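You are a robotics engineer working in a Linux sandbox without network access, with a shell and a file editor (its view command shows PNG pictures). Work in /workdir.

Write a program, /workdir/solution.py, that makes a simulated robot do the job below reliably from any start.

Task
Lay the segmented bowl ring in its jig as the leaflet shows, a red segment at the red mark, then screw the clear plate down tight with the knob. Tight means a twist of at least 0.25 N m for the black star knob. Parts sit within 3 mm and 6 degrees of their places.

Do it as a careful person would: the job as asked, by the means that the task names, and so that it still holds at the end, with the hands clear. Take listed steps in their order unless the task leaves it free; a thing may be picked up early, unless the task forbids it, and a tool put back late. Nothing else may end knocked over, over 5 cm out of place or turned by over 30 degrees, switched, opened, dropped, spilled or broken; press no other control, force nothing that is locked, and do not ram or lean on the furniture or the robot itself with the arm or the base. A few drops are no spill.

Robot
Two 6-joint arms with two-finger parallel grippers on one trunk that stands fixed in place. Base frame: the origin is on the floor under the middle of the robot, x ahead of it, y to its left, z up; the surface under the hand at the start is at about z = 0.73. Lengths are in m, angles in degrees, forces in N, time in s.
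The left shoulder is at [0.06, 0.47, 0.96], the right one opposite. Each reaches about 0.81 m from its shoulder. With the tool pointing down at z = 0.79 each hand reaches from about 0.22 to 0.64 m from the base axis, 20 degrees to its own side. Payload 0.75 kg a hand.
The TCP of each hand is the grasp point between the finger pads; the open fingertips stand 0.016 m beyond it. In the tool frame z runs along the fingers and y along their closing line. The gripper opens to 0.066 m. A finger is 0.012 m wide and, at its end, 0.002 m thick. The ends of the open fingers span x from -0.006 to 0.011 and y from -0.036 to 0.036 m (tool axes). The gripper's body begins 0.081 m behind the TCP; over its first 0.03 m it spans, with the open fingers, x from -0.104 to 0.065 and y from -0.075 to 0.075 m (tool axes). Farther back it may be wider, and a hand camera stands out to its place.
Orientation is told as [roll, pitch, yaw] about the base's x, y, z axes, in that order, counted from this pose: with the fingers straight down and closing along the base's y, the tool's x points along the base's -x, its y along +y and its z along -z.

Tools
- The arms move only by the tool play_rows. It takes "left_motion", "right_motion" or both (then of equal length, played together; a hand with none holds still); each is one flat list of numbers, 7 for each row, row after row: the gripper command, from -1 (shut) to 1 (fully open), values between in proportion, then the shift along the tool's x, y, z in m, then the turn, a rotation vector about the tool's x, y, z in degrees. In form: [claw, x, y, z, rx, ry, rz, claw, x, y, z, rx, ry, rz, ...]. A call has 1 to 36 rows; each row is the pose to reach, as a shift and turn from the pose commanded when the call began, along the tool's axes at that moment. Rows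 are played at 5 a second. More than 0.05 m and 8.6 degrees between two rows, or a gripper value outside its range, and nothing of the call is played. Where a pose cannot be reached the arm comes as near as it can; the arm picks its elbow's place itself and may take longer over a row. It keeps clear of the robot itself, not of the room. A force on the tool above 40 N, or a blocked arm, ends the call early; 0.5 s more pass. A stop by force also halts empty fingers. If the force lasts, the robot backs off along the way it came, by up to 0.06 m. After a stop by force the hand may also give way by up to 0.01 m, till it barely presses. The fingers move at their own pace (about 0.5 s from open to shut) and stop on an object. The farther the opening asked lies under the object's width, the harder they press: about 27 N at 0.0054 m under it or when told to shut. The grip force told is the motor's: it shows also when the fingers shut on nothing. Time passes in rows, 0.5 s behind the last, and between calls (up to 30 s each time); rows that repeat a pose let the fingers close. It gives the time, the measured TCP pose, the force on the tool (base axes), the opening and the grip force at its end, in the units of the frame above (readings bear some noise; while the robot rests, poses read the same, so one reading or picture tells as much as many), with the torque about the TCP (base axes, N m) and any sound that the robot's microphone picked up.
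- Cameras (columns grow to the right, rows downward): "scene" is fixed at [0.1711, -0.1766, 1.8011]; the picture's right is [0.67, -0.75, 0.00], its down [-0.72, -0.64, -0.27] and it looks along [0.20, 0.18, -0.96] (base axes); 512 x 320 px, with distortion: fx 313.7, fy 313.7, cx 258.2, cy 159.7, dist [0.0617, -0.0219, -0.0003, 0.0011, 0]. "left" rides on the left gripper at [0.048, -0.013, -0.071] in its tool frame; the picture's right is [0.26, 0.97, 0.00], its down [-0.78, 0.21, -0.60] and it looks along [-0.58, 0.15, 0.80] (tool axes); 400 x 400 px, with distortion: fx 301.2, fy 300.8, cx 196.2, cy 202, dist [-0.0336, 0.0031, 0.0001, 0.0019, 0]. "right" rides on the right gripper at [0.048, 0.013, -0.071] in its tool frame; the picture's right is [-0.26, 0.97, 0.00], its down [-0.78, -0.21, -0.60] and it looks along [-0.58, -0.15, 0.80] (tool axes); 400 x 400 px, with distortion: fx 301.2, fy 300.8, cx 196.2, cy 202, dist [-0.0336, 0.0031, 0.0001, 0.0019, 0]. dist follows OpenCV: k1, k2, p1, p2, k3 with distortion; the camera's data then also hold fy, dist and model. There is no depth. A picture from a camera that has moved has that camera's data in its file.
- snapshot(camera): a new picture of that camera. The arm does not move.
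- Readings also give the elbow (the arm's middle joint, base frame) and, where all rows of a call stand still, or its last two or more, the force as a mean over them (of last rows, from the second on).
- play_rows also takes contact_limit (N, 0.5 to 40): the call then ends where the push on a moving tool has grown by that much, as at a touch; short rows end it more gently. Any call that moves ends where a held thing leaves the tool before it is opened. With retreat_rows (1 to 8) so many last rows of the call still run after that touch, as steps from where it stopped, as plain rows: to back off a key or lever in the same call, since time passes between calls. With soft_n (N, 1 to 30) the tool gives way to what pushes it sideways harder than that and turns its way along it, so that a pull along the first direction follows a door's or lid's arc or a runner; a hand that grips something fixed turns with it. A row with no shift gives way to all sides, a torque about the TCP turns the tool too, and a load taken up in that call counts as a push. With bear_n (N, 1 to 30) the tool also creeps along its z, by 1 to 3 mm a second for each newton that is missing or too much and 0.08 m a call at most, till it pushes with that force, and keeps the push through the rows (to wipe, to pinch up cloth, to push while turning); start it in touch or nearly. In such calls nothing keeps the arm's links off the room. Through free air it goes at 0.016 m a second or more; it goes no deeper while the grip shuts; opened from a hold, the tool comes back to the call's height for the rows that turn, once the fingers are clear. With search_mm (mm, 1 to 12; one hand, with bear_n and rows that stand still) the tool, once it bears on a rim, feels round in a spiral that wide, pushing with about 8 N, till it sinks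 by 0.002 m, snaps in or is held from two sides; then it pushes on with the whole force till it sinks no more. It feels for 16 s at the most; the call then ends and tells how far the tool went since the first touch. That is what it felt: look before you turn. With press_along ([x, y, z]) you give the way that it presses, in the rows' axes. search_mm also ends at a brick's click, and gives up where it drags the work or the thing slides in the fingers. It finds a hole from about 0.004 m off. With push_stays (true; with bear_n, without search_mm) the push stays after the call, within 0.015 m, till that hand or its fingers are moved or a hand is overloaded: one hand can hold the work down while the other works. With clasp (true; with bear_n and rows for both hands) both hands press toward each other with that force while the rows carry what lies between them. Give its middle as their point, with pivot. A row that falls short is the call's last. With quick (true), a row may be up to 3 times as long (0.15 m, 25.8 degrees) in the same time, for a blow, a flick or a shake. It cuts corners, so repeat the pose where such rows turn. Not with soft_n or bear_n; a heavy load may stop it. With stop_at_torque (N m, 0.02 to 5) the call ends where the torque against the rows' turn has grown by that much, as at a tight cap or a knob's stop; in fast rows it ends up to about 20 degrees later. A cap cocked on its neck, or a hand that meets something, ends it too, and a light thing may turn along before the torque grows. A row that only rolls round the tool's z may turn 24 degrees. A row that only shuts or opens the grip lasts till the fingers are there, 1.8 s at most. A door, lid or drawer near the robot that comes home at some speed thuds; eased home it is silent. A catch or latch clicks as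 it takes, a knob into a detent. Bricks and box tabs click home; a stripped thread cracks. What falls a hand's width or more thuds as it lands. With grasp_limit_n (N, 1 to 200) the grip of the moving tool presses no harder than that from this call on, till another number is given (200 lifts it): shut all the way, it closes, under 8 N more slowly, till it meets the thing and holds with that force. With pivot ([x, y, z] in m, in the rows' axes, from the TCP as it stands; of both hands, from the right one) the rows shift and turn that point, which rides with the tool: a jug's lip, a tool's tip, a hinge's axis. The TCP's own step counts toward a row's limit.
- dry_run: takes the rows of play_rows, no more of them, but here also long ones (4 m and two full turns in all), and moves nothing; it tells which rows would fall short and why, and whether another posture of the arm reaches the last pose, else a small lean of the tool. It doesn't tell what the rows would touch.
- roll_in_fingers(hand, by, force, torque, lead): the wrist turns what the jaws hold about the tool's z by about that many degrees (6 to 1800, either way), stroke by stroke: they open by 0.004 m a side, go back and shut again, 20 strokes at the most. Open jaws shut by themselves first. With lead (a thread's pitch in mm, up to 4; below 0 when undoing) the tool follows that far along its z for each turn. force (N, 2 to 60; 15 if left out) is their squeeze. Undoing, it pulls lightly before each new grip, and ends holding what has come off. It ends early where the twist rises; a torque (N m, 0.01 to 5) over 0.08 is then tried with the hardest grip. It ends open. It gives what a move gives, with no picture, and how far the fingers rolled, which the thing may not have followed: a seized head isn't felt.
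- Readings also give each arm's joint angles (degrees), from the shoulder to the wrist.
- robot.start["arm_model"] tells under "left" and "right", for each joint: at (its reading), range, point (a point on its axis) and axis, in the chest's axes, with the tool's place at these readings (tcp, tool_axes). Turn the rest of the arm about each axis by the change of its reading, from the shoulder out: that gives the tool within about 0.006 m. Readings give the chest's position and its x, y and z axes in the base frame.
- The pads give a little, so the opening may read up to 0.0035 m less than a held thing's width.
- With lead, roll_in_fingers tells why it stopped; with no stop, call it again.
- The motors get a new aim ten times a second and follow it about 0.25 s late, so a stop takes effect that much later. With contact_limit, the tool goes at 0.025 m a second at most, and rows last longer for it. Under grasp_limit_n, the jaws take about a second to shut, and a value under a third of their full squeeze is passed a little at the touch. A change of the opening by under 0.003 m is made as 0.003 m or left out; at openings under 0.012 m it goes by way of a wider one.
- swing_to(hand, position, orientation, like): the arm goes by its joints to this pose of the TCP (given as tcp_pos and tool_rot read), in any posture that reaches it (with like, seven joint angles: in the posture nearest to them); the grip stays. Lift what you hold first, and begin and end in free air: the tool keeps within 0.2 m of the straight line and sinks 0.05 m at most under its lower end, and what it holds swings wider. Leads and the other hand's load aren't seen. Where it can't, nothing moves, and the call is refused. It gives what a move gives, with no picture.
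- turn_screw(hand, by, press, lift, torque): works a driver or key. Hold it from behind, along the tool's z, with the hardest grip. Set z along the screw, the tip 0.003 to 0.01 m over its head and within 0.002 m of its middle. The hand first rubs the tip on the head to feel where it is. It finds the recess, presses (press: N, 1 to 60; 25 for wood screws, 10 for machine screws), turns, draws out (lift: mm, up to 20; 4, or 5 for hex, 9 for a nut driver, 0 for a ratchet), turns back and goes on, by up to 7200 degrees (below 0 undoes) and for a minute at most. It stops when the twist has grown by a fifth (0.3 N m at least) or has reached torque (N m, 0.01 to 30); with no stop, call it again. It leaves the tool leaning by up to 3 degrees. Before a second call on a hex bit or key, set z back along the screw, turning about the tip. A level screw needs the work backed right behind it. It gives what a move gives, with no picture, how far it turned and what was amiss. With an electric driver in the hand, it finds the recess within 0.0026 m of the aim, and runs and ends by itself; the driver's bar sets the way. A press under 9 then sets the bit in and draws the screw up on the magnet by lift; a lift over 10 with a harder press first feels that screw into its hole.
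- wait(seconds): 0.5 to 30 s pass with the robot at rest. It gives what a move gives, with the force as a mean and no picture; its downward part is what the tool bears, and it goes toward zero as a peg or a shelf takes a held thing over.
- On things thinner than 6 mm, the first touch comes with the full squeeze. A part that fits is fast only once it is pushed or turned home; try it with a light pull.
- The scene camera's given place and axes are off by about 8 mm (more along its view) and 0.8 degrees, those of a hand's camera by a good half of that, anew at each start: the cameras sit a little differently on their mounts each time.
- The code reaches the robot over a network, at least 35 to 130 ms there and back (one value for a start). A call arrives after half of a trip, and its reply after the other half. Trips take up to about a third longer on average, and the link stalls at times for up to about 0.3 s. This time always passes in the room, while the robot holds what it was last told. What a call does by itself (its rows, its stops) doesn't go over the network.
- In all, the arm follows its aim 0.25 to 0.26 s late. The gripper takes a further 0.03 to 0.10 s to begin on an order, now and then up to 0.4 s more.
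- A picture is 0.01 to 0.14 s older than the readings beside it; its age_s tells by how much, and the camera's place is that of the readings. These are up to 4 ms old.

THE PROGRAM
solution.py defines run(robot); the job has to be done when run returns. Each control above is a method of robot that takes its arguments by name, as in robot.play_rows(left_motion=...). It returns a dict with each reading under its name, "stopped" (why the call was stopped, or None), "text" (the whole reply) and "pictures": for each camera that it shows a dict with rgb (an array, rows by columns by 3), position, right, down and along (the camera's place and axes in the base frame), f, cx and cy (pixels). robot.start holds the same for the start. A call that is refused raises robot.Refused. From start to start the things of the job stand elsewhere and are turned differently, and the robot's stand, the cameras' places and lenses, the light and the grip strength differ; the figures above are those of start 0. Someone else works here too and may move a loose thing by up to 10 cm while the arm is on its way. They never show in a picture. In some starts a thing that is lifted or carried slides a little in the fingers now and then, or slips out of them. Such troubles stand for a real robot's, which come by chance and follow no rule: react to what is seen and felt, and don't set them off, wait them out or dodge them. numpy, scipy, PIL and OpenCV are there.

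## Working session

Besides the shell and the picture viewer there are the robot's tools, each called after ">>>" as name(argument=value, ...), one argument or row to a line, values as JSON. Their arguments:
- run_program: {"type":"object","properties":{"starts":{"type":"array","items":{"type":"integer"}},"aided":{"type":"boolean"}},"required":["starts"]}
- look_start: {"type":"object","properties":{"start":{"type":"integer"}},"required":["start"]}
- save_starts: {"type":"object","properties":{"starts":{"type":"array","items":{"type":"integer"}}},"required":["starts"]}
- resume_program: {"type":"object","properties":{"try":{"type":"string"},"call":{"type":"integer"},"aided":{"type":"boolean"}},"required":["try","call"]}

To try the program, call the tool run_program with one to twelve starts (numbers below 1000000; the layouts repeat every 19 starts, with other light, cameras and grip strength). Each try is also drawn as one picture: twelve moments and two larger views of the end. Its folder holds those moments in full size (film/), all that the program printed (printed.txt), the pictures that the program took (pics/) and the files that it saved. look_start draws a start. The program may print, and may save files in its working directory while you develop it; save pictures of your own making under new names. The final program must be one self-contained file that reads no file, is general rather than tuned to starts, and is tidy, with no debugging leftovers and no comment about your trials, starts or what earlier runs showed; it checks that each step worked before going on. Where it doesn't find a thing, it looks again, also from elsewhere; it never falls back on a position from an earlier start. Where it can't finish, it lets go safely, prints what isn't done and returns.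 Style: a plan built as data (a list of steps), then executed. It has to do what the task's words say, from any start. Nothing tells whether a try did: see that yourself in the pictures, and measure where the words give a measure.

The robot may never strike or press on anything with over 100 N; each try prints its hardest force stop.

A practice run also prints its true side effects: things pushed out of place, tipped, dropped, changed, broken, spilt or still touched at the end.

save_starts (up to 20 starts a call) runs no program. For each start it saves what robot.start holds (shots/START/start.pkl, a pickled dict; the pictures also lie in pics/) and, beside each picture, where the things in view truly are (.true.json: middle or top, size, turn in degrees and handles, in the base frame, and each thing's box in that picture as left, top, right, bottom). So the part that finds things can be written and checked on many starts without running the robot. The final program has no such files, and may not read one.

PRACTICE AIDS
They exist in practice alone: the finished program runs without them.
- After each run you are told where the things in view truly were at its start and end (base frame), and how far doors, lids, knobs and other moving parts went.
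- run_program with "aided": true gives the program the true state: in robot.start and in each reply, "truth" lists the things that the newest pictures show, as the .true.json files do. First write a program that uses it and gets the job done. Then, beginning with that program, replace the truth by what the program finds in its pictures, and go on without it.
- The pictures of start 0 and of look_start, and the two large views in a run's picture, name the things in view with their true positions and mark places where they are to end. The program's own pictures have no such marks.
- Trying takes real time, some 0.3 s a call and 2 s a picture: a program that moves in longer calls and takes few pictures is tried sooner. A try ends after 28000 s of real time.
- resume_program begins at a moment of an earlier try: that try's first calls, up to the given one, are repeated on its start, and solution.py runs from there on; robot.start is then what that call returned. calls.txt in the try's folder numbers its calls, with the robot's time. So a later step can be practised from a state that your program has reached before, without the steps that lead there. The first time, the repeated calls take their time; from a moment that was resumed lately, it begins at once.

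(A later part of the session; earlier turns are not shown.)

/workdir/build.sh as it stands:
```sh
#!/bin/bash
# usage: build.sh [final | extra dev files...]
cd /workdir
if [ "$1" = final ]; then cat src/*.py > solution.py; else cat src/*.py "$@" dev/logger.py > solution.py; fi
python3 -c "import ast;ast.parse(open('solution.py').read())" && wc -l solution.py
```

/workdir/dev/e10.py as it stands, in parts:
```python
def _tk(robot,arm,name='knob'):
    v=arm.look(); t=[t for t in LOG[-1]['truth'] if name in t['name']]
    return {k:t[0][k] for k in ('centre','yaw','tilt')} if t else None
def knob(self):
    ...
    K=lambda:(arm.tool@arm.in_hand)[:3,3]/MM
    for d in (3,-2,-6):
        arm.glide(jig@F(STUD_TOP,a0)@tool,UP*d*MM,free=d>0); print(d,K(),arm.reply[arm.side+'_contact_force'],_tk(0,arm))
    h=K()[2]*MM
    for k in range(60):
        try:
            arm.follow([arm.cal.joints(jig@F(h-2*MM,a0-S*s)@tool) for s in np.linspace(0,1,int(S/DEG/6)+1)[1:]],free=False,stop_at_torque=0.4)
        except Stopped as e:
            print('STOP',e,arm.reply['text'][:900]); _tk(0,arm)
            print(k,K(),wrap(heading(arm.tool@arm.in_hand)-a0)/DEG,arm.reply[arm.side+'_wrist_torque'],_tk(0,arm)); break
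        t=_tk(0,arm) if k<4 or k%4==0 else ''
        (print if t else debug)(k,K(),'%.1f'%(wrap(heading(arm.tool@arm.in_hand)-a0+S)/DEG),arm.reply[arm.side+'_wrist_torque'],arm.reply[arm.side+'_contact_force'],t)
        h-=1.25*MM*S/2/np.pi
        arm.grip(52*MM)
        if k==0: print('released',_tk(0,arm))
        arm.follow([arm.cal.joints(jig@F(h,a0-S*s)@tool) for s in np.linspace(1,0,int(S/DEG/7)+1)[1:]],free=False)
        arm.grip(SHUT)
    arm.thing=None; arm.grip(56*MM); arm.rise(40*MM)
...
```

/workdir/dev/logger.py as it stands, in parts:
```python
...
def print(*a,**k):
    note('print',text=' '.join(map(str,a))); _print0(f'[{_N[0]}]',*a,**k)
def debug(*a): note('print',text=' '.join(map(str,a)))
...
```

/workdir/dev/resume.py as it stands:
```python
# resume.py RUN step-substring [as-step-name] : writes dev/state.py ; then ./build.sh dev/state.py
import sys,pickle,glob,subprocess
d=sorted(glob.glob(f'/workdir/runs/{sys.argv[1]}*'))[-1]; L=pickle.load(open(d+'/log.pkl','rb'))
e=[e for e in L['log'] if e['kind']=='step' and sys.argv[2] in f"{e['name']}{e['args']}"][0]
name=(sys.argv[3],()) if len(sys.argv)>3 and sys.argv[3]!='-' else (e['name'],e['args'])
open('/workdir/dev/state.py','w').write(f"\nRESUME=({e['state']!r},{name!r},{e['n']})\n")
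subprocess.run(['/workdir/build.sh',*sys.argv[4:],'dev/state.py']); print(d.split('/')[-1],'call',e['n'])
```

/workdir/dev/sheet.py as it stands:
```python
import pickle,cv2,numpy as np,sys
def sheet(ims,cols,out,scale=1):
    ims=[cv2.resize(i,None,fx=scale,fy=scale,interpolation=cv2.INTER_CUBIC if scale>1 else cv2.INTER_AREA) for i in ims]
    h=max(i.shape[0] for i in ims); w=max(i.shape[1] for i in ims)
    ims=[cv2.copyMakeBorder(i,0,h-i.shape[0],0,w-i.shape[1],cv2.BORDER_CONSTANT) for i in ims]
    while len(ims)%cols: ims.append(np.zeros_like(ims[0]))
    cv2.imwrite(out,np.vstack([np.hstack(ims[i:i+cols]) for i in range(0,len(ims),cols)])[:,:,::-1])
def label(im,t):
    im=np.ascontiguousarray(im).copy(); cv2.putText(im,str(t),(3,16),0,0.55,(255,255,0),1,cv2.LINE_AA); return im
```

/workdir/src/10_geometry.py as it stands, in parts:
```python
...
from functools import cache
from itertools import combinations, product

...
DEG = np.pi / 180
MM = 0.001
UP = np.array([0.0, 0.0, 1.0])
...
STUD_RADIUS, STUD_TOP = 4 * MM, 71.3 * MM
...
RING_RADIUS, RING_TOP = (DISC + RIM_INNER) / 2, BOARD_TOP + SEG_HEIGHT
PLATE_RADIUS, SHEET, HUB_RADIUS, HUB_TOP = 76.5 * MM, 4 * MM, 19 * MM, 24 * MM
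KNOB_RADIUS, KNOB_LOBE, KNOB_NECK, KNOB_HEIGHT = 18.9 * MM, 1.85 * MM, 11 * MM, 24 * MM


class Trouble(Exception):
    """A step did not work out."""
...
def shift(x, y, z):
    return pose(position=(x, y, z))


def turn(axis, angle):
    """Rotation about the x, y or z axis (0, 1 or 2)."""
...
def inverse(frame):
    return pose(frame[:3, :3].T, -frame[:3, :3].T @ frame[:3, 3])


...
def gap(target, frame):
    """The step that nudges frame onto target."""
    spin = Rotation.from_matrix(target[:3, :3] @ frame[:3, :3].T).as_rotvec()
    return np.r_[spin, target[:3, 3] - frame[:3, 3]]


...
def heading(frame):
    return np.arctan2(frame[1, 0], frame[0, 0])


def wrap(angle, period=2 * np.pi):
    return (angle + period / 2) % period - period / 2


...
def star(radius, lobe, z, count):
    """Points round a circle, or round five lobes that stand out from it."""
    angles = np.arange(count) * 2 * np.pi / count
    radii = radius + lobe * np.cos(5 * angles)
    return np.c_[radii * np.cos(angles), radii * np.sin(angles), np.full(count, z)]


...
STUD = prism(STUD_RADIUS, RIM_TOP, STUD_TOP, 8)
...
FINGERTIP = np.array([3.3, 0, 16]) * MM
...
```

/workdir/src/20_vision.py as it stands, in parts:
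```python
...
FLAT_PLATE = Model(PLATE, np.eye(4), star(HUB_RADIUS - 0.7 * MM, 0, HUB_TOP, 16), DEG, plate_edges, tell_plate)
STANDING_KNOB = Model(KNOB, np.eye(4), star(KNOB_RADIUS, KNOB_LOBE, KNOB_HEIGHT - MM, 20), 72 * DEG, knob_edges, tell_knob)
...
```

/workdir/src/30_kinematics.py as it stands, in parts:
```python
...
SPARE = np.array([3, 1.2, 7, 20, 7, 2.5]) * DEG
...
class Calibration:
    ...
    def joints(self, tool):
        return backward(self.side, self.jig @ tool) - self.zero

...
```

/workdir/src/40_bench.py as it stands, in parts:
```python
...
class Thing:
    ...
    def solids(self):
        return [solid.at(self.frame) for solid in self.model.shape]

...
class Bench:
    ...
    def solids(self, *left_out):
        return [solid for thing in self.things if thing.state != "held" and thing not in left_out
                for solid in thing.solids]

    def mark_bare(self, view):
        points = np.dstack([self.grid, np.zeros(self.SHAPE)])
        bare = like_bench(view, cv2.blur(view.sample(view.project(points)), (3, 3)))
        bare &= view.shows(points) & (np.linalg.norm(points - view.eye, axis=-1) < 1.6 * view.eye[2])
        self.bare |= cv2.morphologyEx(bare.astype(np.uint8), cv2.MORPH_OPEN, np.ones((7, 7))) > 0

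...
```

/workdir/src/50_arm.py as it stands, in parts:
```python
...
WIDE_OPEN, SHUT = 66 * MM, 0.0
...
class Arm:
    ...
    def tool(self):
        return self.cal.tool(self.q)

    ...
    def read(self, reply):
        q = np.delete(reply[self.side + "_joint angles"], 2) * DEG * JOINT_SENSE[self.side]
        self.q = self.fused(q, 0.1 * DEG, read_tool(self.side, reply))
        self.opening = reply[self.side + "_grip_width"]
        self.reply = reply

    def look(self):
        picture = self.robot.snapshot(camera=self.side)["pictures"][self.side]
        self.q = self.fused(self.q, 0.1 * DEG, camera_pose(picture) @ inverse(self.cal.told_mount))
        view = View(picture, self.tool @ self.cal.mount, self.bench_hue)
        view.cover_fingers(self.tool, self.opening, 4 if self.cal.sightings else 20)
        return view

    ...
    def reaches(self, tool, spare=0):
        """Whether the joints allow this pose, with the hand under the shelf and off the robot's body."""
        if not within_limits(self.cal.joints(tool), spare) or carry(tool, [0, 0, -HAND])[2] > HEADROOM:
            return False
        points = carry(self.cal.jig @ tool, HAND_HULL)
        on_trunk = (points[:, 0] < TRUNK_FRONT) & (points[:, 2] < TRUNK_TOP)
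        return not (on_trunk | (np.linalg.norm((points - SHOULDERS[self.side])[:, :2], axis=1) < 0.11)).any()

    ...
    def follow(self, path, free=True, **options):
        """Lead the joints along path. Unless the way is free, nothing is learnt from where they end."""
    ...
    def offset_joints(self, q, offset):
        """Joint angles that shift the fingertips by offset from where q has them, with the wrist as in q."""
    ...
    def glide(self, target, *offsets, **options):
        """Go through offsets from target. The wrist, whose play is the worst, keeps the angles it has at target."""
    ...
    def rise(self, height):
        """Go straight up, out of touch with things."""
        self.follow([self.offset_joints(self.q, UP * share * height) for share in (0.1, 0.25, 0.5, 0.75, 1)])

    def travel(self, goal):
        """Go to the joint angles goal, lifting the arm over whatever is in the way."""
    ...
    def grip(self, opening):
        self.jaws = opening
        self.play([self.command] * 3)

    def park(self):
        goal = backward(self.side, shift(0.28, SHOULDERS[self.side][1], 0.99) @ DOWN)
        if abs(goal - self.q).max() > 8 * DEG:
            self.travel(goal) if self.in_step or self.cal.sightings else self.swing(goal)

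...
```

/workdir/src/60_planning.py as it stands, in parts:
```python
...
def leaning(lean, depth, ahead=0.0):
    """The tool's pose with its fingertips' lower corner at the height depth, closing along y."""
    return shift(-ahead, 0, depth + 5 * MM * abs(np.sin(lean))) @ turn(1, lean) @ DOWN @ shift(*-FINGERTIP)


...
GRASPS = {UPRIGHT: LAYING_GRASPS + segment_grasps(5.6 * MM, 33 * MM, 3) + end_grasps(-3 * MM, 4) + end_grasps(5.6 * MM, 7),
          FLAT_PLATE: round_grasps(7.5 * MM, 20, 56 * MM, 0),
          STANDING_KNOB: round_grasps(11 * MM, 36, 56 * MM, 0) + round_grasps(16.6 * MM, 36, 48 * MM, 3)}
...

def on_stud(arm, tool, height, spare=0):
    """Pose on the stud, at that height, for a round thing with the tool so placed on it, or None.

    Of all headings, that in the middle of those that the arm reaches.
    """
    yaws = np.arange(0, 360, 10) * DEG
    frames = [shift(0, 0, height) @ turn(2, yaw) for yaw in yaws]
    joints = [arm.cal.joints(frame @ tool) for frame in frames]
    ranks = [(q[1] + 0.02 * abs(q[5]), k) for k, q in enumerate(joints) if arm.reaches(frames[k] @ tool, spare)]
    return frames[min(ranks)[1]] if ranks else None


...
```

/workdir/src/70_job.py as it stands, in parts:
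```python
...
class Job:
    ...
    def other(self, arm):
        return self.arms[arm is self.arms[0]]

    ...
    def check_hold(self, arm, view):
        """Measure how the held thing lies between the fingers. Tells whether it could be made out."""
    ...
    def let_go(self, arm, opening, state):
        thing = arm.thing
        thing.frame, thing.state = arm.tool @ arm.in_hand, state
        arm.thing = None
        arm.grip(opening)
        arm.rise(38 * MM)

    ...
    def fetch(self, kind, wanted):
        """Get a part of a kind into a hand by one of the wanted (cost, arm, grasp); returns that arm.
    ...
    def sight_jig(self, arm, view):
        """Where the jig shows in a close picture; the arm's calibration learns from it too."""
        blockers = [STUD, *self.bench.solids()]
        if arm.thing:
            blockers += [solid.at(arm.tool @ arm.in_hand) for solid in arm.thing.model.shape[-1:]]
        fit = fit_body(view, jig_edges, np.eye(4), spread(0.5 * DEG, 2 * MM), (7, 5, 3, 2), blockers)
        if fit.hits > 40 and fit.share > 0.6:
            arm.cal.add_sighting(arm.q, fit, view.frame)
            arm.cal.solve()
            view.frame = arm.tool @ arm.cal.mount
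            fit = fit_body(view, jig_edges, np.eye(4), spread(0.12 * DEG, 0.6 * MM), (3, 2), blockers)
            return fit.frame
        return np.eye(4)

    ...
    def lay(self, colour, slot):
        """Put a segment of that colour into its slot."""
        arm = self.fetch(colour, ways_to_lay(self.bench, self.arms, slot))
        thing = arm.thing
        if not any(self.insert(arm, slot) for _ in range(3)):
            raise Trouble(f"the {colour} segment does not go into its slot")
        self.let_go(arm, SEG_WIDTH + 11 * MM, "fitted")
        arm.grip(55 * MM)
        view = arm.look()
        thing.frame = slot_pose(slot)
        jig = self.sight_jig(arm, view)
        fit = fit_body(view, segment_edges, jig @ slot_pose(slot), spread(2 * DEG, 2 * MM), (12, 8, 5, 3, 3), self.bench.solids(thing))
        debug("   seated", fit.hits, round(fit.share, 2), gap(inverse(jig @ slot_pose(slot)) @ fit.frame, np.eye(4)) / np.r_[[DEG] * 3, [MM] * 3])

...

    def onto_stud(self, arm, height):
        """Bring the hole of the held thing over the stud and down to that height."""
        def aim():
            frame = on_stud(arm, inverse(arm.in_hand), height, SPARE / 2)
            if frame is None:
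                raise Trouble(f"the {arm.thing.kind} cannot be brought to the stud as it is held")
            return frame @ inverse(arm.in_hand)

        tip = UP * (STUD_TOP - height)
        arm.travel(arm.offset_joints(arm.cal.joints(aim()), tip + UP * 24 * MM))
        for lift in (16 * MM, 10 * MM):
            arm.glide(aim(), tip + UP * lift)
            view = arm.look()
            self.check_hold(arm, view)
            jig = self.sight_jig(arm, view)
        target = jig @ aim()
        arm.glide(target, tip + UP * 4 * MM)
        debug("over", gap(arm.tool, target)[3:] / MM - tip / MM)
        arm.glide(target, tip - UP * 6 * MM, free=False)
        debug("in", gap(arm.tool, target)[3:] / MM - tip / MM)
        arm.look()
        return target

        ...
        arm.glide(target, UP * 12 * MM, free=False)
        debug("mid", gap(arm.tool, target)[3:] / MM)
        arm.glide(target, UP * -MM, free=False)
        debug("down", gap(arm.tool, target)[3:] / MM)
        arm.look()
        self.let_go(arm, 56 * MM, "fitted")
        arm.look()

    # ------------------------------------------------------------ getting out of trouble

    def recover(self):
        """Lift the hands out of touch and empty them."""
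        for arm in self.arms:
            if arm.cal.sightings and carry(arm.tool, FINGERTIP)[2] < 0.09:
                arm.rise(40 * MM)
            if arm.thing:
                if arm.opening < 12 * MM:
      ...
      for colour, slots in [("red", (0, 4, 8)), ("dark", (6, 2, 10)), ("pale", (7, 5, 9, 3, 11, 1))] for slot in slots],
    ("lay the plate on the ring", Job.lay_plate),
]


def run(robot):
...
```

>>> resume_program(
  try="017_start10",
  call=399,
  aided=true,
)

```text
start 10: the program ran to its end; ended at 1274 s after 118 calls; force stops 0; side effects: none; picture: runs/018_start10/film.png
truly, at the start (base frame, m): red segment middle [0.343, 0.082, 0.741], turned 5.0 degrees; pale segment middle [0.358, -0.303, 0.741], turned -135.0 degrees; dark segment middle [0.221, 0.086, 0.741], turned 135.0 degrees; pale segment middle [0.358, -0.23, 0.741], turned 16.0 degrees; red segment middle [0.411, -0.43, 0.741], turned -179.0 degrees; pale segment middle [0.333, 0.242, 0.741], turned -84.0 degrees; dark segment middle [0.252, -0.202, 0.741], turned -148.0 degrees; pale segment middle [0.241, 0.161, 0.741], turned -64.0 degrees; red segment middle [0.252, -0.455, 0.741], turned 65.0 degrees; pale segment middle [0.333, 0.181, 0.741], turned -74.0 degrees; dark segment middle [0.343, -0.367, 0.741], turned 47.0 degrees; pale segment middle [0.281, 0.019, 0.741], turned 179.0 degrees; clear press plate middle [0.468, 0.083, 0.742], turned -85.0 degrees; black star knob middle [0.489, -0.349, 0.742], turned -139.0 degrees; hardwood dowel middle [0.655, -0.177, 1.274], turned -90.0 degrees; timber offcut middle [0.65, -0.115, 1.277], turned -85.0 degrees
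truly, at the end (base frame, m): red segment middle [0.447, -0.047, 0.756], turned 150.0 degrees; pale segment middle [0.469, -0.069, 0.756], turned 120.0 degrees; dark segment middle [0.386, -0.046, 0.756], turned -150.0 degrees; pale segment middle [0.416, -0.162, 0.756], turned 0.0 degrees; red segment middle [0.353, -0.1, 0.756], turned -90.0 degrees; pale segment middle [0.362, -0.069, 0.756], turned -119.0 degrees; dark segment middle [0.383, -0.154, 0.756], turned -30.0 degrees; pale segment middle [0.362, -0.131, 0.756], turned -60.0 degrees; red segment middle [0.446, -0.153, 0.756], turned 30.0 degrees; pale segment middle [0.416, -0.038, 0.756], turned 180.0 degrees; dark segment middle [0.477, -0.1, 0.756], turned 90.0 degrees; pale segment middle [0.469, -0.131, 0.756], turned 60.0 degrees; clear press plate middle [0.416, -0.1, 0.779], turned -46.0 degrees; black star knob middle [0.415, -0.099, 0.803], turned -163.0 degrees; dark wooden button middle [0.315, 0.48, 0.749], turned -90.0 degrees; brass cap nut middle [0.315, 0.525, 0.758], turned -90.0 degrees
55530222604 344 0.0375
[442] 3 [ 0.78  0.02 75.44] [-3.7, -3.7, 0.6] {'centre': [0.415, -0.1, 0.819], 'yaw': -166.0, 'tilt': 0}
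[444] -2 [-0.31 -0.7  69.7 ] [-5.5, -5.3, 0.9] {'centre': [0.414, -0.101, 0.813], 'yaw': -166.0, 'tilt': 1}
[446] -6 [ 0.27  0.26 69.28] [-2.8, -2.1, 4.8] {'centre': [0.415, -0.099, 0.81], 'yaw': -167.0, 'tilt': 0}
[448] 0 [ 0.75 -0.43 68.84] 0.1 [-0.45, 0.26, 0.06] [6.0, 7.2, -0.6] {'centre': [0.416, -0.101, 0.81], 'yaw': 49.0, 'tilt': 0}
[450] released {'centre': [0.416, -0.101, 0.81], 'yaw': 49.0, 'tilt': 0}
[454] 1 [ 0.14 -0.26 69.32] -0.1 [-0.28, 0.16, 0.09] [1.6, 2.9, -0.5] {'centre': [0.414, -0.1, 0.809], 'yaw': -95.0, 'tilt': 0}
[459] 2 [ 0.62 -0.44 69.46] -0.1 [-0.34, 0.19, 0.09] [2.5, 2.2, 0.9] {'centre': [0.416, -0.1, 0.809], 'yaw': 120.0, 'tilt': 0}
[464] 3 [ 0.63 -0.16 68.6 ] -0.2 [-0.33, 0.23, 0.04] [2.5, 2.4, -0.1] {'centre': [0.415, -0.101, 0.808], 'yaw': -24.0, 'tilt': 0}
[469] 4 [ 0.62 -0.31 67.17] 0.2 [-0.51, 0.29, 0.04] [5.3, 5.5, 1.1] {'centre': [0.415, -0.099, 0.808], 'yaw': -168.0, 'tilt': 0}
[486] 8 [ 0.83 -0.6  65.81] -0.0 [-0.46, 0.31, 0.08] [6.3, 5.9, 0.9] {'centre': [0.415, -0.101, 0.806], 'yaw': -24.0, 'tilt': 0}
[503] 12 [ 1.6  -0.54 64.32] 0.2 [-0.28, -0.03, 0.07] [2.2, 2.0, 0.5] {'centre': [0.416, -0.1, 0.804], 'yaw': 119.0, 'tilt': 0}
[511] STOP the right arm stopped: stopped in row 25 (right hand): the torque grew by the amount asked; the commanded pose is now the measured one t: 1265.2
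left_tcp_pos: [0.2764, 0.4697, 0.9942]
left_tool_rot: [-0.2, -1.0, 0.2]
left_contact_force: [-0.2, 0.8, 0.3]
left_wrist_torque: [-0.01, 0.03, 0.0]
left_grip_width: 0.0559
left_gripper_force: 0.0
left_joint angles: [-0.1, -26.5, 0.0, 128.3, 0.2, 77.3, 0.0]
left_elbow: [-0.0211, 0.4701, 1.255]
right_tcp_pos: [0.4188, -0.1053, 0.8227]
right_tool_rot: [0.4, 3.2, -26.5]
right_contact_force: [2.0, 2.4, 0.2]
right_wrist_torque: [-0.29, -0.02, -0.38]
right_grip_width: 0.0375
right_gripper_force: 27.0
right_joint angles: [44.2, 41.0, 0.0, 73.8, 3.6, 66.0, 69.2]
right_elbow: [0.233, -0.3021, 1.148]
right joints allow a turn about the tool's z of: [100.0, -240.0]
chest position: [0.0, 0.0001, 0.96]
chest axes: [[1.0, 0.0, 0.0], [0.0, 1.0, 0.0], [0.0, 0.0, 1.0]]
stopped in row 25 (right hand): the torque grew by the amount asked; the commanded pose is now the measured one
[513] 14 [ 2.95 -1.02 63.57] -141.72662724507813 [-0.29, -0.02, -0.38] {'centre': [0.415, -0.099, 0.803], 'yaw': -163.0, 'tilt': 0}
calls 517 t 1274.3 cpu 3
```

```bash
cd /workdir; ls runs/018_start10 | head -20; python3 - <<'EOF'
s=open('dev/e10.py').read()
a=s.index("            print('STOP'"); b=s.index("        t=_tk(0,arm) if")
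s=s[:a]+'''            print('STOP',k,str(e)[22:60],K(),wrap(heading(arm.tool@arm.in_hand)-a0)/DEG,arm.reply[arm.side+'_wrist_torque'],_tk(0,arm))
            for T in (0.3,0.4,0.6,0.9):
                arm.grip(52*MM); arm.rise(25*MM); arm.travel(arm.offset_joints(arm.cal.joints(jig@F(h,a0)@tool),UP*20*MM)); arm.glide(jig@F(h,a0)@tool,UP*0); arm.grip(SHUT); t0=arm.reply[arm.side+'_wrist_torque']
                try: arm.follow([arm.cal.joints(jig@F(h,a0-S*s)@tool) for s in np.linspace(0,1,35)[1:]],free=False,stop_at_torque=T)
                except Stopped as e: pass
                print(T,str(arm.reply['stopped'])[:30],'%.1f'%(wrap(heading(arm.tool@arm.in_hand)-a0)/DEG),t0,arm.reply[arm.side+'_wrist_torque'],arm.opening,[v for k,v in arm.reply.items() if 'sound' in k or 'hear' in k],_tk(0,arm))
            break
'''+s[b:]
s=s.replace("k<4 or k%4==0","k<3 or k%8==0")
open('dev/e10.py','w').write(s)
EOF
python3 dev/resume.py 017_start7 lay_plate - dev/e10.py
```

```text
calls.txt
film
film.png
log.pkl
pics
printed.txt
solution.py
1570 solution.py
017_start7 call 365
```

>>> resume_program(
  try="017_start7",
  call=365,
  aided=true,
)

```text
start 7: the program ran to its end; ended at 1000 s after 82 calls; force stops 0; side effects: none; picture: runs/019_start7/film.png
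truly, at the start (base frame, m): red segment middle [0.456, 0.231, 0.741], turned -114.0 degrees; pale segment middle [0.494, -0.175, 0.741], turned -144.0 degrees; dark segment middle [0.35, 0.041, 0.741], turned -53.0 degrees; pale segment middle [0.347, -0.246, 0.741], turned 65.0 degrees; red segment middle [0.425, -0.381, 0.741], turned -27.0 degrees; pale segment middle [0.339, 0.284, 0.741], turned -57.0 degrees; dark segment middle [0.347, -0.049, 0.741], turned -142.0 degrees; pale segment middle [0.514, 0.129, 0.741], turned 21.0 degrees; red segment middle [0.358, -0.357, 0.741], turned 105.0 degrees; pale segment middle [0.454, 0.368, 0.741], turned -104.0 degrees; dark segment middle [0.604, -0.224, 0.741], turned 120.0 degrees; pale segment middle [0.405, 0.159, 0.741], turned -140.0 degrees; clear press plate middle [0.601, 0.293, 0.742], turned -93.0 degrees; black star knob middle [0.584, -0.126, 0.742], turned -95.0 degrees; dark wooden button middle [0.415, 0.58, 0.749], turned -90.0 degrees; brass cap nut middle [0.415, 0.625, 0.758], turned -90.0 degrees
truly, at the end (base frame, m): red segment middle [0.453, 0.001, 0.756], turned -90.0 degrees; pale segment middle [0.461, -0.031, 0.756], turned -61.0 degrees; dark segment middle [0.577, 0.001, 0.756], turned 90.0 degrees; pale segment middle [0.568, -0.031, 0.756], turned 60.0 degrees; red segment middle [0.546, 0.053, 0.756], turned 150.0 degrees; pale segment middle [0.515, -0.062, 0.756], turned 0.0 degrees; dark segment middle [0.484, -0.054, 0.756], turned -30.0 degrees; pale segment middle [0.462, 0.032, 0.756], turned -120.0 degrees; red segment middle [0.546, -0.054, 0.756], turned 30.0 degrees; pale segment middle [0.515, 0.062, 0.756], turned 180.0 degrees; dark segment middle [0.484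, 0.054, 0.756], turned -150.0 degrees; pale segment middle [0.569, 0.032, 0.756], turned 120.0 degrees; clear press plate middle [0.515, 0.001, 0.779], turned -63.0 degrees; black star knob middle [0.516, 0.0, 0.81], turned 68.0 degrees; dark wooden button middle [0.415, 0.58, 0.749], turned -90.0 degrees; brass cap nut middle [0.415, 0.625, 0.758], turned -90.0 degrees
[397] lean 29.927598838175903 104 0.0374
[404] 3 [ 1.73  0.69 74.73] [1.9, 0.3, 0.8] {'centre': [0.516, 0.001, 0.819], 'yaw': -90.0, 'tilt': 1}
[406] -2 [-0.38 -0.31 68.29] [-0.7, -0.2, 0.8] {'centre': [0.514, 0.0, 0.812], 'yaw': -90.0, 'tilt': 0}
[408] -6 [-0.04  0.05 66.65] [-9.4, -7.5, 1.5] {'centre': [0.514, 0.0, 0.81], 'yaw': -90.0, 'tilt': 0}
[410] STOP 0  right hand out of reach, approached a [-0.21  0.33 66.35] -39.75148544911953 [-0.36, -0.01, 0.09] {'centre': [0.514, 0.0, 0.81], 'yaw': -130.0, 'tilt': 0}
[418] 0.3 None -39.8 [-0.11, -0.1, 0.04] [-0.24, 0.0, 0.04] 0.0376 [] {'centre': [0.515, 0.001, 0.81], 'yaw': -170.0, 'tilt': 0}
[426] 0.4 None -39.7 [0.06, 0.13, 0.03] [-0.21, 0.06, 0.09] 0.0377 [] {'centre': [0.515, 0.001, 0.81], 'yaw': 149.0, 'tilt': 0}
[434] 0.6 None -39.8 [-0.06, -0.04, -0.05] [0.02, -0.18, 0.02] 0.0384 [] {'centre': [0.516, 0.0, 0.81], 'yaw': 108.0, 'tilt': 0}
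[442] 0.9 None -39.6 [0.04, 0.05, 0.04] [-0.06, -0.13, 0.03] 0.0384 [] {'centre': [0.516, 0.0, 0.81], 'yaw': 68.0, 'tilt': 0}
calls 447 t 1000.1 cpu 2
```

```bash
cd /workdir; cat > dev/ed.py <<'EOF'
import os
os.chdir('/workdir')
F={'geo':'src/10_geometry.py','vis':'src/20_vision.py','kin':'src/30_kinematics.py','bench':'src/40_bench.py','arm':'src/50_arm.py','plan':'src/60_planning.py','job':'src/70_job.py'}
def sub(path, old, new, count=1):
    path=F.get(path,path); s=open(path).read(); assert s.count(old)>=1, (path, old[:60]); open(path,'w').write(s.replace(old,new,count))
def between(path, a, b, new):
    path=F.get(path,path); s=open(path).read(); i=s.index(a); j=s.index(b,i) if b else len(s); open(path,'w').write(s[:i]+new+s[j:])
EOF
cd dev; python3 - <<'EOF'
from ed import *
sub('geo','''KNOB_RADIUS, KNOB_LOBE, KNOB_NECK, KNOB_HEIGHT = 18.9 * MM, 1.85 * MM, 11 * MM, 24 * MM
''','''KNOB_RADIUS, KNOB_LOBE, KNOB_HEIGHT = 18.9 * MM, 1.85 * MM, 24 * MM
KNOB_START, KNOB_END, PITCH = STUD_TOP - 3.3 * MM, RING_TOP + HUB_TOP, 1.25 * MM
TIGHT = 0.45  # N m; the task asks for 0.25 at least
''')
between('plan','def on_stud',None,'''def on_stud(height, yaw):
    return shift(0, 0, height) @ turn(2, yaw)


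def sweep(arm, tool, height, spare):
    """The longest clockwise run of headings through which an arm can turn a thing on the stud."""
    yaws = np.arange(0, -720, -4) * DEG
    reached = np.tile([arm.reaches(on_stud(height, yaw) @ tool, spare) for yaw in yaws[:90]], 2)
    run = max((list(run) for fine, run in groupby(range(180), reached.__getitem__) if fine), key=len, default=[])
    surplus = max(len(run) - 55, 0) // 2
    return yaws[run[surplus:len(run) - surplus]]


def ways_to_centre(arms, model, height):
    """(cost, arm, grasp) for each way to bring the plate or the knob onto the stud, the cheapest first."""
    leans = {grasp.cost: grasp for grasp in GRASPS[model]}
    fine = {(arm, cost) for arm, cost in product(arms, leans) if len(sweep(arm, leans[cost].tool, height, -SPARE)) > 8}
    ways = [(grasp.cost, arm, grasp) for arm, grasp in product(arms, GRASPS[model]) if (arm, grasp.cost) in fine]
    return sorted(ways, key=lambda way: way[0])


def way_to_screw(arms):
    """(arm, tool's pose on the knob, headings of a stroke): long strokes with little lean."""
    ways = []
    for arm, lean in product(arms, np.arange(-35, 36, 5) * DEG):
        tool = leaning(lean, 11 * MM, FINGERTIP[0])
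        yaws = sweep(arm, tool, KNOB_END, -SPARE)
        if len(yaws) > 8:
            ways.append((np.ptp(yaws) - 5 * abs(lean), arm, tool, yaws))
    if not ways:
        raise Trouble("no arm can turn the knob")
    return max(ways, key=lambda way: way[0])[1:]
''')
sub('geo','import combinations, product','import combinations, groupby, product')
sub('bench','''    def mark_bare''','''    def blockers(self, *left_out):
        """What hides the view; the plate's sheet does not."""
        return [thing.solids[-1] for thing in self.things if thing.state != "held" and thing not in left_out]

    def fitted(self, kind):
        return [thing for thing in self.things if thing.state == "fitted" and thing.kind == kind]

    def mark_bare''')
sub('job','blockers = [STUD, *self.bench.solids()]','blockers = [STUD, *self.bench.blockers()]')
sub('job','self.bench.solids(thing))','self.bench.blockers(thing))')
between('job','    def onto_stud','    # ------------------------------------------------------------ getting out','''    def onto_stud(self, arm, height, share):
        """Bring the held thing's hole over the stud and down to that height.

        Its heading lies that share of the way along the arm's sweep. Returns the jig's pose and the rest of the sweep.
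        """
        yaws = sweep(arm, inverse(arm.in_hand), height, 0)
        if len(yaws) < 4:
            raise Trouble(f"the {arm.thing.kind} cannot be brought to the stud as it is held")
        yaws = yaws[round(share * len(yaws)):]
        frame, tip = on_stud(height, yaws[0]), UP * (STUD_TOP - height)
        arm.travel(arm.offset_joints(arm.cal.joints(frame @ inverse(arm.in_hand)), tip + UP * 26 * MM))
        for lift in (18 * MM, 11 * MM):
            arm.glide(frame @ inverse(arm.in_hand), tip + UP * lift)
            view = arm.look()
            if not self.check_hold(arm, view):
                raise Trouble(f"the {arm.thing.kind} cannot be made out between the fingers")
            jig = self.sight_jig(arm, view)
        target = jig @ frame @ inverse(arm.in_hand)
        arm.glide(target, tip + UP * 7 * MM)
        arm.glide(target, tip + UP * 4 * MM)
        debug("over", gap(arm.tool, target)[3:] / MM - tip / MM)
        for size in (0, 2 * MM, 3.5 * MM):
            circle = star(size, 0, 0, 8)[:8 if size else 0]
            arm.glide(target, *(circle + tip - UP * 7 * MM), tip - UP * 7 * MM, free=False)
            if size == 0 and height < KNOB_END:
                arm.glide(target, UP * 12 * MM, UP * -MM, free=False)
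            view = arm.look()
            self.check_hold(arm, view)
            miss = gap(inverse(self.sight_jig(arm, view)) @ arm.tool @ arm.in_hand, frame)[3:]
            debug("in", gap(arm.tool, target)[3:] / MM, miss / MM)
            if np.linalg.norm(miss[:2]) < 2.2 * MM and miss[2] < 2.2 * MM:
                return jig, yaws
        raise Trouble(f"the {arm.thing.kind} does not go onto the stud")

    def lay_plate(self):
        arm = self.fetch("plate", ways_to_centre(self.arms, FLAT_PLATE, RING_TOP))
        self.onto_stud(arm, RING_TOP, 0.5)
        self.let_go(arm, 56 * MM, "fitted")

    def twist(self, arm, poses):
        """Turn the knob through the tool's poses. Tells whether it met the tightening torque."""
        try:
            arm.follow([arm.cal.joints(tool) for tool in poses], free=False, stop_at_torque=TIGHT)
        except Stopped:
            if "torque" not in str(arm.reply["stopped"]):
                raise
            return True
        return False

    def start_knob(self):
        """Set the knob on the stud and give it its first turn."""
        arm = self.fetch("knob", ways_to_centre(self.arms, STANDING_KNOB, KNOB_START))
        jig, yaws = self.onto_stud(arm, KNOB_START, 0.1)
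        self.twist(arm, [jig @ on_stud(KNOB_START - 3 * MM, yaw) @ inverse(arm.in_hand) for yaw in yaws[:-1]])
        self.let_go(arm, 56 * MM, "fitted")

    def screw_down(self):
        """Turn the knob stroke by stroke till a fresh, slow stroke meets the tightening torque at once."""
        arm, tool, yaws = way_to_screw(self.arms)
        debug("screw", arm.side, np.arccos(-tool[2, 2]) / DEG, np.ptp(yaws) / DEG)
        self.other(arm).park()
        arm.jaws = 56 * MM
        arm.travel(arm.offset_joints(arm.cal.joints(on_stud(KNOB_START, yaws[0]) @ tool), UP * 32 * MM))
        height, snug = KNOB_START, False
        arm.glide(on_stud(height, yaws[0]) @ tool, UP * 18 * MM)
        arm.glide(on_stud(height, yaws[0]) @ tool, UP * 0, free=False)
        for _ in range(int(10 * 2 * np.pi / np.ptp(yaws))):
            arm.grip(SHUT)
            if abs(arm.opening - 2 * KNOB_RADIUS) > 3.5 * MM:
                raise Trouble("the knob is not on the stud")
            start = heading(arm.tool @ inverse(tool))
            stroke = np.arange(yaws[0], yaws[-1], -(1 if snug else 6) * DEG)
            met = self.twist(arm, [on_stud(height - 2 * MM, yaw) @ tool for yaw in stroke])
            turned = (start + 10 * DEG - heading(arm.tool @ inverse(tool))) % (2 * np.pi) - 10 * DEG
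            debug("stroke", met, round(turned / DEG, 1), (arm.tool @ inverse(tool))[:3, 3] / MM, arm.reply[arm.side + "_wrist_torque"], arm.opening)
            arm.grip(52 * MM)
            if met and snug and turned < 20 * DEG:
                arm.rise(35 * MM)
                return
            height, snug = max(height - PITCH * turned / (2 * np.pi), KNOB_END), met
            back = np.linspace(start - turned, start, int(turned / (7 * DEG)) + 2)[1:-1]
            arm.follow([arm.cal.joints(on_stud(height, yaw) @ tool) for yaw in [*back, yaws[0]]], free=False)
        raise Trouble("the knob does not get tight")

''')
sub('job','''    ("lay the plate on the ring", Job.lay_plate),
''','''    ("lay the plate on the ring", Job.lay_plate),
    ("start the knob on the stud", Job.start_knob),
    ("screw the knob down tight", Job.screw_down),
''')
EOF
cd ..; python3 dev/resume.py 017_start7 lay_plate
```

```text
1596 solution.py
017_start7 call 365
```

>>> resume_program(
  try="017_start7",
  call=365,
  aided=true,
)

```text
start 7: the program ran to its end; ended at 1539 s after 276 calls; force stops 3, the hardest at 52 N; side effects: none; picture: runs/020_start7/film.png
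truly, at the start (base frame, m): red segment middle [0.456, 0.231, 0.741], turned -114.0 degrees; pale segment middle [0.494, -0.175, 0.741], turned -144.0 degrees; dark segment middle [0.35, 0.041, 0.741], turned -53.0 degrees; pale segment middle [0.347, -0.246, 0.741], turned 65.0 degrees; red segment middle [0.425, -0.381, 0.741], turned -27.0 degrees; pale segment middle [0.339, 0.284, 0.741], turned -57.0 degrees; dark segment middle [0.347, -0.049, 0.741], turned -142.0 degrees; pale segment middle [0.514, 0.129, 0.741], turned 21.0 degrees; red segment middle [0.358, -0.357, 0.741], turned 105.0 degrees; pale segment middle [0.454, 0.368, 0.741], turned -104.0 degrees; dark segment middle [0.604, -0.224, 0.741], turned 120.0 degrees; pale segment middle [0.405, 0.159, 0.741], turned -140.0 degrees; clear press plate middle [0.601, 0.293, 0.742], turned -93.0 degrees; black star knob middle [0.584, -0.126, 0.742], turned -95.0 degrees; dark wooden button middle [0.415, 0.58, 0.749], turned -90.0 degrees; brass cap nut middle [0.415, 0.625, 0.758], turned -90.0 degrees
truly, at the end (base frame, m): red segment middle [0.453, 0.001, 0.756], turned -90.0 degrees; pale segment middle [0.461, -0.031, 0.756], turned -61.0 degrees; dark segment middle [0.577, 0.001, 0.756], turned 90.0 degrees; pale segment middle [0.568, -0.031, 0.756], turned 60.0 degrees; red segment middle [0.546, 0.053, 0.756], turned 150.0 degrees; pale segment middle [0.515, -0.062, 0.756], turned 0.0 degrees; dark segment middle [0.484, -0.054, 0.756], turned -30.0 degrees; pale segment middle [0.462, 0.031, 0.756], turned -120.0 degrees; red segment middle [0.546, -0.054, 0.756], turned 30.0 degrees; pale segment middle [0.515, 0.062, 0.756], turned 180.0 degrees; dark segment middle [0.484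, 0.054, 0.756], turned -150.0 degrees; pale segment middle [0.569, 0.031, 0.756], turned 120.0 degrees; clear press plate middle [0.515, 0.001, 0.779], turned -25.0 degrees; black star knob middle [0.515, 0.001, 0.803], turned 157.0 degrees; dark wooden button middle [0.415, 0.58, 0.749], turned -90.0 degrees; brass cap nut middle [0.415, 0.625, 0.758], turned -90.0 degrees
[525] Trying again: the knob is not on the stud
[535] Trying again: the left arm stopped: stopped in row 15 (left hand): the force on the tool passed its limit at 40 N (the readings are from after the stop); the commanded pose is now the measured one
[605] Trying again: the knob is not on the stud
[631] Trying again: the left arm stopped: stopped in row 10 (left hand): the force on the tool passed its limit at 52 N (the readings are from after the stop); the commanded pose is now the measured one
[638] Trying again: the left arm stopped: stopped in row 9 (left hand): the force on the tool passed its limit at 50 N (the readings are from after the stop); the commanded pose is now the measured one
[639] Gave up (the left arm stopped: stopped in row 6 (left hand): the arm was blocked; the commanded pose is now the measured one). Not done: screw the knob down tight
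calls 641 t 1539.0 cpu 4
```

```bash
cd /workdir/dev; python3 lv.py 020 -g PRINT | cut -c1-130 | sed 's/PRINT //' | head -70; python3 lv.py 020 515 527 | cut -c1-140
```

```text
382 over [-1.   -0.26  4.58]
385 in [-0.28  0.35  0.15] [-0.87  0.81  0.12]
406 over [-1.39 -0.46  3.4 ]
408 in [-0.8  -0.1   0.34] [-0.99 -0.    0.12]
411 screw left 19.999999999999993 80.0
418 stroke False 77.4 [ 1.34 -1.44 65.77] [-0.17, 0.04, 0.14] 0.0374
422 stroke False 78.4 [ 1.25 -1.77 62.42] [-0.01, -0.26, 0.15] 0.0374
426 stroke False 77.7 [ 1.46 -1.52 65.09] [0.13, 0.28, 0.1] 0.0371
430 stroke False 77.6 [ 0.15 -1.23 65.48] [-0.08, -0.03, 0.07] 0.0361
434 stroke False 78.5 [-0.11 -0.38 64.51] [-0.08, -0.28, 0.09] 0.0361
438 stroke False 78.2 [-0.58  0.08 64.91] [0.06, 0.06, 0.06] 0.0371
442 stroke False 77.4 [-0.23 -0.52 63.97] [-0.04, 0.04, 0.1] 0.0381
446 stroke False 78.0 [ 0.45 -0.79 63.7 ] [-0.24, -0.03, 0.12] 0.0385
450 stroke False 78.1 [ 0.66 -0.11 64.4 ] [-0.18, 0.09, 0.1] 0.0377
454 stroke False 78.1 [ 1.26 -0.85 64.26] [-0.17, -0.24, 0.11] 0.0372
458 stroke False 77.3 [ 0.87 -0.76 63.57] [-0.2, 0.17, 0.13] 0.0374
462 stroke False 77.7 [ 0.69 -0.48 63.74] [-0.06, 0.03, 0.11] 0.0361
466 stroke False 78.3 [ 0.2  -0.25 63.79] [-0.01, -0.43, 0.04] 0.0356
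470 stroke False 78.1 [-0.61 -0.36 62.8 ] [0.02, -0.23, 0.09] 0.0372
474 stroke False 78.4 [-0.34  0.05 62.41] [0.05, -0.2, 0.08] 0.0373
478 stroke False 78.0 [ 0.03 -0.14 62.19] [-0.06, -0.07, 0.06] 0.0384
482 stroke False 78.2 [ 0.39 -0.25 62.65] [-0.07, -0.13, 0.1] 0.0384
486 stroke False 77.8 [ 0.95  0.42 62.28] [-0.07, 0.02, 0.07] 0.0373
490 stroke False 78.1 [ 1.06  0.21 62.3 ] [0.0, 0.17, 0.08] 0.0374
494 stroke False 77.9 [ 0.9  -0.06 62.3 ] [0.04, 0.02, 0.07] 0.0359
498 stroke False 77.9 [ 0.3   1.55 60.85] [0.09, -0.08, 0.05] 0.0348
502 stroke False 78.3 [-0.21  1.89 59.98] [0.05, -0.57, 0.05] 0.0356
506 stroke False 78.4 [-0.45 -0.25 60.84] [0.04, -0.16, 0.08] 0.0374
510 stroke False 77.9 [-0.01  1.22 60.78] [-0.07, 0.11, 0.07] 0.0384
514 stroke False 77.6 [ 0.7   0.54 60.27] [-0.14, -0.02, 0.11] 0.0384
518 stroke False 78.2 [ 0.93  0.4  59.81] [-0.18, -0.27, 0.16] 0.0372
522 stroke True 75.1 [-0.25  2.62 60.31] [-0.25, -0.44, 0.15] 0.0374
525 Trying again: the knob is not on the stud
525 screw left 19.999999999999993 80.0
531 stroke False 77.8 [-1.1   8.72 66.47] [0.15, -0.1, 0.15] 0.0326
535 Trying again: the left arm stopped: stopped in row 15 (left hand): the force on the tool passed its limit at 40 N (the r
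536 screw left 19.999999999999993 80.0
542 stroke False 77.8 [-1.47  9.69 65.66] [0.11, 0.0, 0.11] 0.0309
546 stroke False 78.4 [-1.28  9.43 65.09] [0.13, -0.03, 0.09] 0.0313
550 stroke False 77.7 [-1.47  9.5  64.25] [0.15, 0.0, 0.07] 0.0312
554 stroke False 75.6 [-2.07  7.47 64.15] [0.13, 0.1, 0.82] 0.0331
558 stroke False 76.0 [-1.98  7.86 64.48] [0.16, -0.19, 0.82] 0.0331
562 stroke False 75.3 [-1.19  6.2  64.37] [0.23, -0.12, 0.88] 0.0341
566 stroke False 75.2 [-2.2   8.01 63.01] [0.31, -0.08, 0.85] 0.0324
570 stroke False 75.2 [-1.86  7.47 64.02] [0.2, -0.09, 0.89] 0.0326
574 stroke False 75.5 [-1.63  7.   62.8 ] [0.22, -0.29, 0.83] 0.033
578 stroke False 75.9 [-1.63  7.52 63.32] [0.24, -0.37, 0.89] 0.0322
582 stroke False 76.1 [-1.77  7.88 63.17] [0.24, -0.36, 0.91] 0.0319
586 stroke False 75.5 [-1.35  6.42 63.56] [0.22, -0.22, 0.8] 0.0326
590 stroke False 76.2 [-1.77  8.98 62.39] [0.32, -0.58, 0.89] 0.0311
594 stroke False 76.1 [-1.23  8.25 61.53] [0.61, 0.1, 0.71] 0.0317
598 stroke False 76.3 [-1.4   8.58 62.29] [0.26, -0.24, 0.62] 0.0312
602 stroke True 12.0 [-6.27  0.53 62.3 ] [-0.12, -0.05, 0.2] 0.0357
605 Trying again: the knob is not on the stud
605 screw left 19.999999999999993 80.0
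611 stroke False 76.7 [ 0.14  4.72 65.94] [0.11, -0.23, 0.51] 0.0335
615 stroke False 76.8 [ 0.04  4.23 64.85] [0.26, -0.14, 0.48] 0.0337
619 stroke False 76.5 [ 0.02  3.81 65.46] [0.01, -0.25, 0.48] 0.0342
623 stroke False 76.8 [ 0.14  4.18 65.21] [0.11, -0.28, 0.48] 0.0341
627 stroke False 76.9 [ 0.44  3.28 65.39] [0.13, 0.09, 0.38] 0.0343
631 Trying again: the left arm stopped: stopped in row 10 (left hand): the force on the tool passed its limit at 52 N (the r
632 screw left 19.999999999999993 80.0
638 Trying again: the left arm stopped: stopped in row 9 (left hand): the force on the tool passed its limit at 50 N (the re
639 Gave up (the left arm stopped: stopped in row 6 (left hand): the arm was blocked; the commanded pose is now the measured
516 l screw_down<attempt<run<run             at [-4.7  1.  72.8] miss [ 0.   0.1 -0.1 -1.4  0.6 -1.1] 
518 l twist<screw_down<attempt<run           at [ 0.6  3.8 72.5] miss [-0.4 -0.1  0.4  0.9  0.5  0.6] 
518 PRINT stroke False 78.2 [ 0.93  0.4  59.81] [-0.18, -0.27, 0.16] 0.0372
520 l screw_down<attempt<run<run             at [-4.   1.7 72.9] miss [ 0.   0.2 -0.2 -0.7  1.2 -0.8] 
522 l twist<screw_down<attempt<run           at [-0.4  5.8 73. ] miss [ 0.2  1.3  3.2 -0.1  2.6  1.3] exc
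522 PRINT stroke True 75.1 [-0.25  2.62 60.31] [-0.25, -0.44, 0.15] 0.0374
524 l screw_down<attempt<run<run             at [ 0.8 -1.9 89.8] miss [-1.2 -1.2  0.   4.1 -2.3 16.1] 
525 PRINT Trying again: the knob is not on the stud
525 PRINT screw left 19.999999999999993 80.0
526 CALL swing_to None
527 l travel<screw_down<attempt<run          at [ -4.7   1.3 107.4] miss [ 0.3  0.6  0.3 -1.4  0.9 -5.3] 
```

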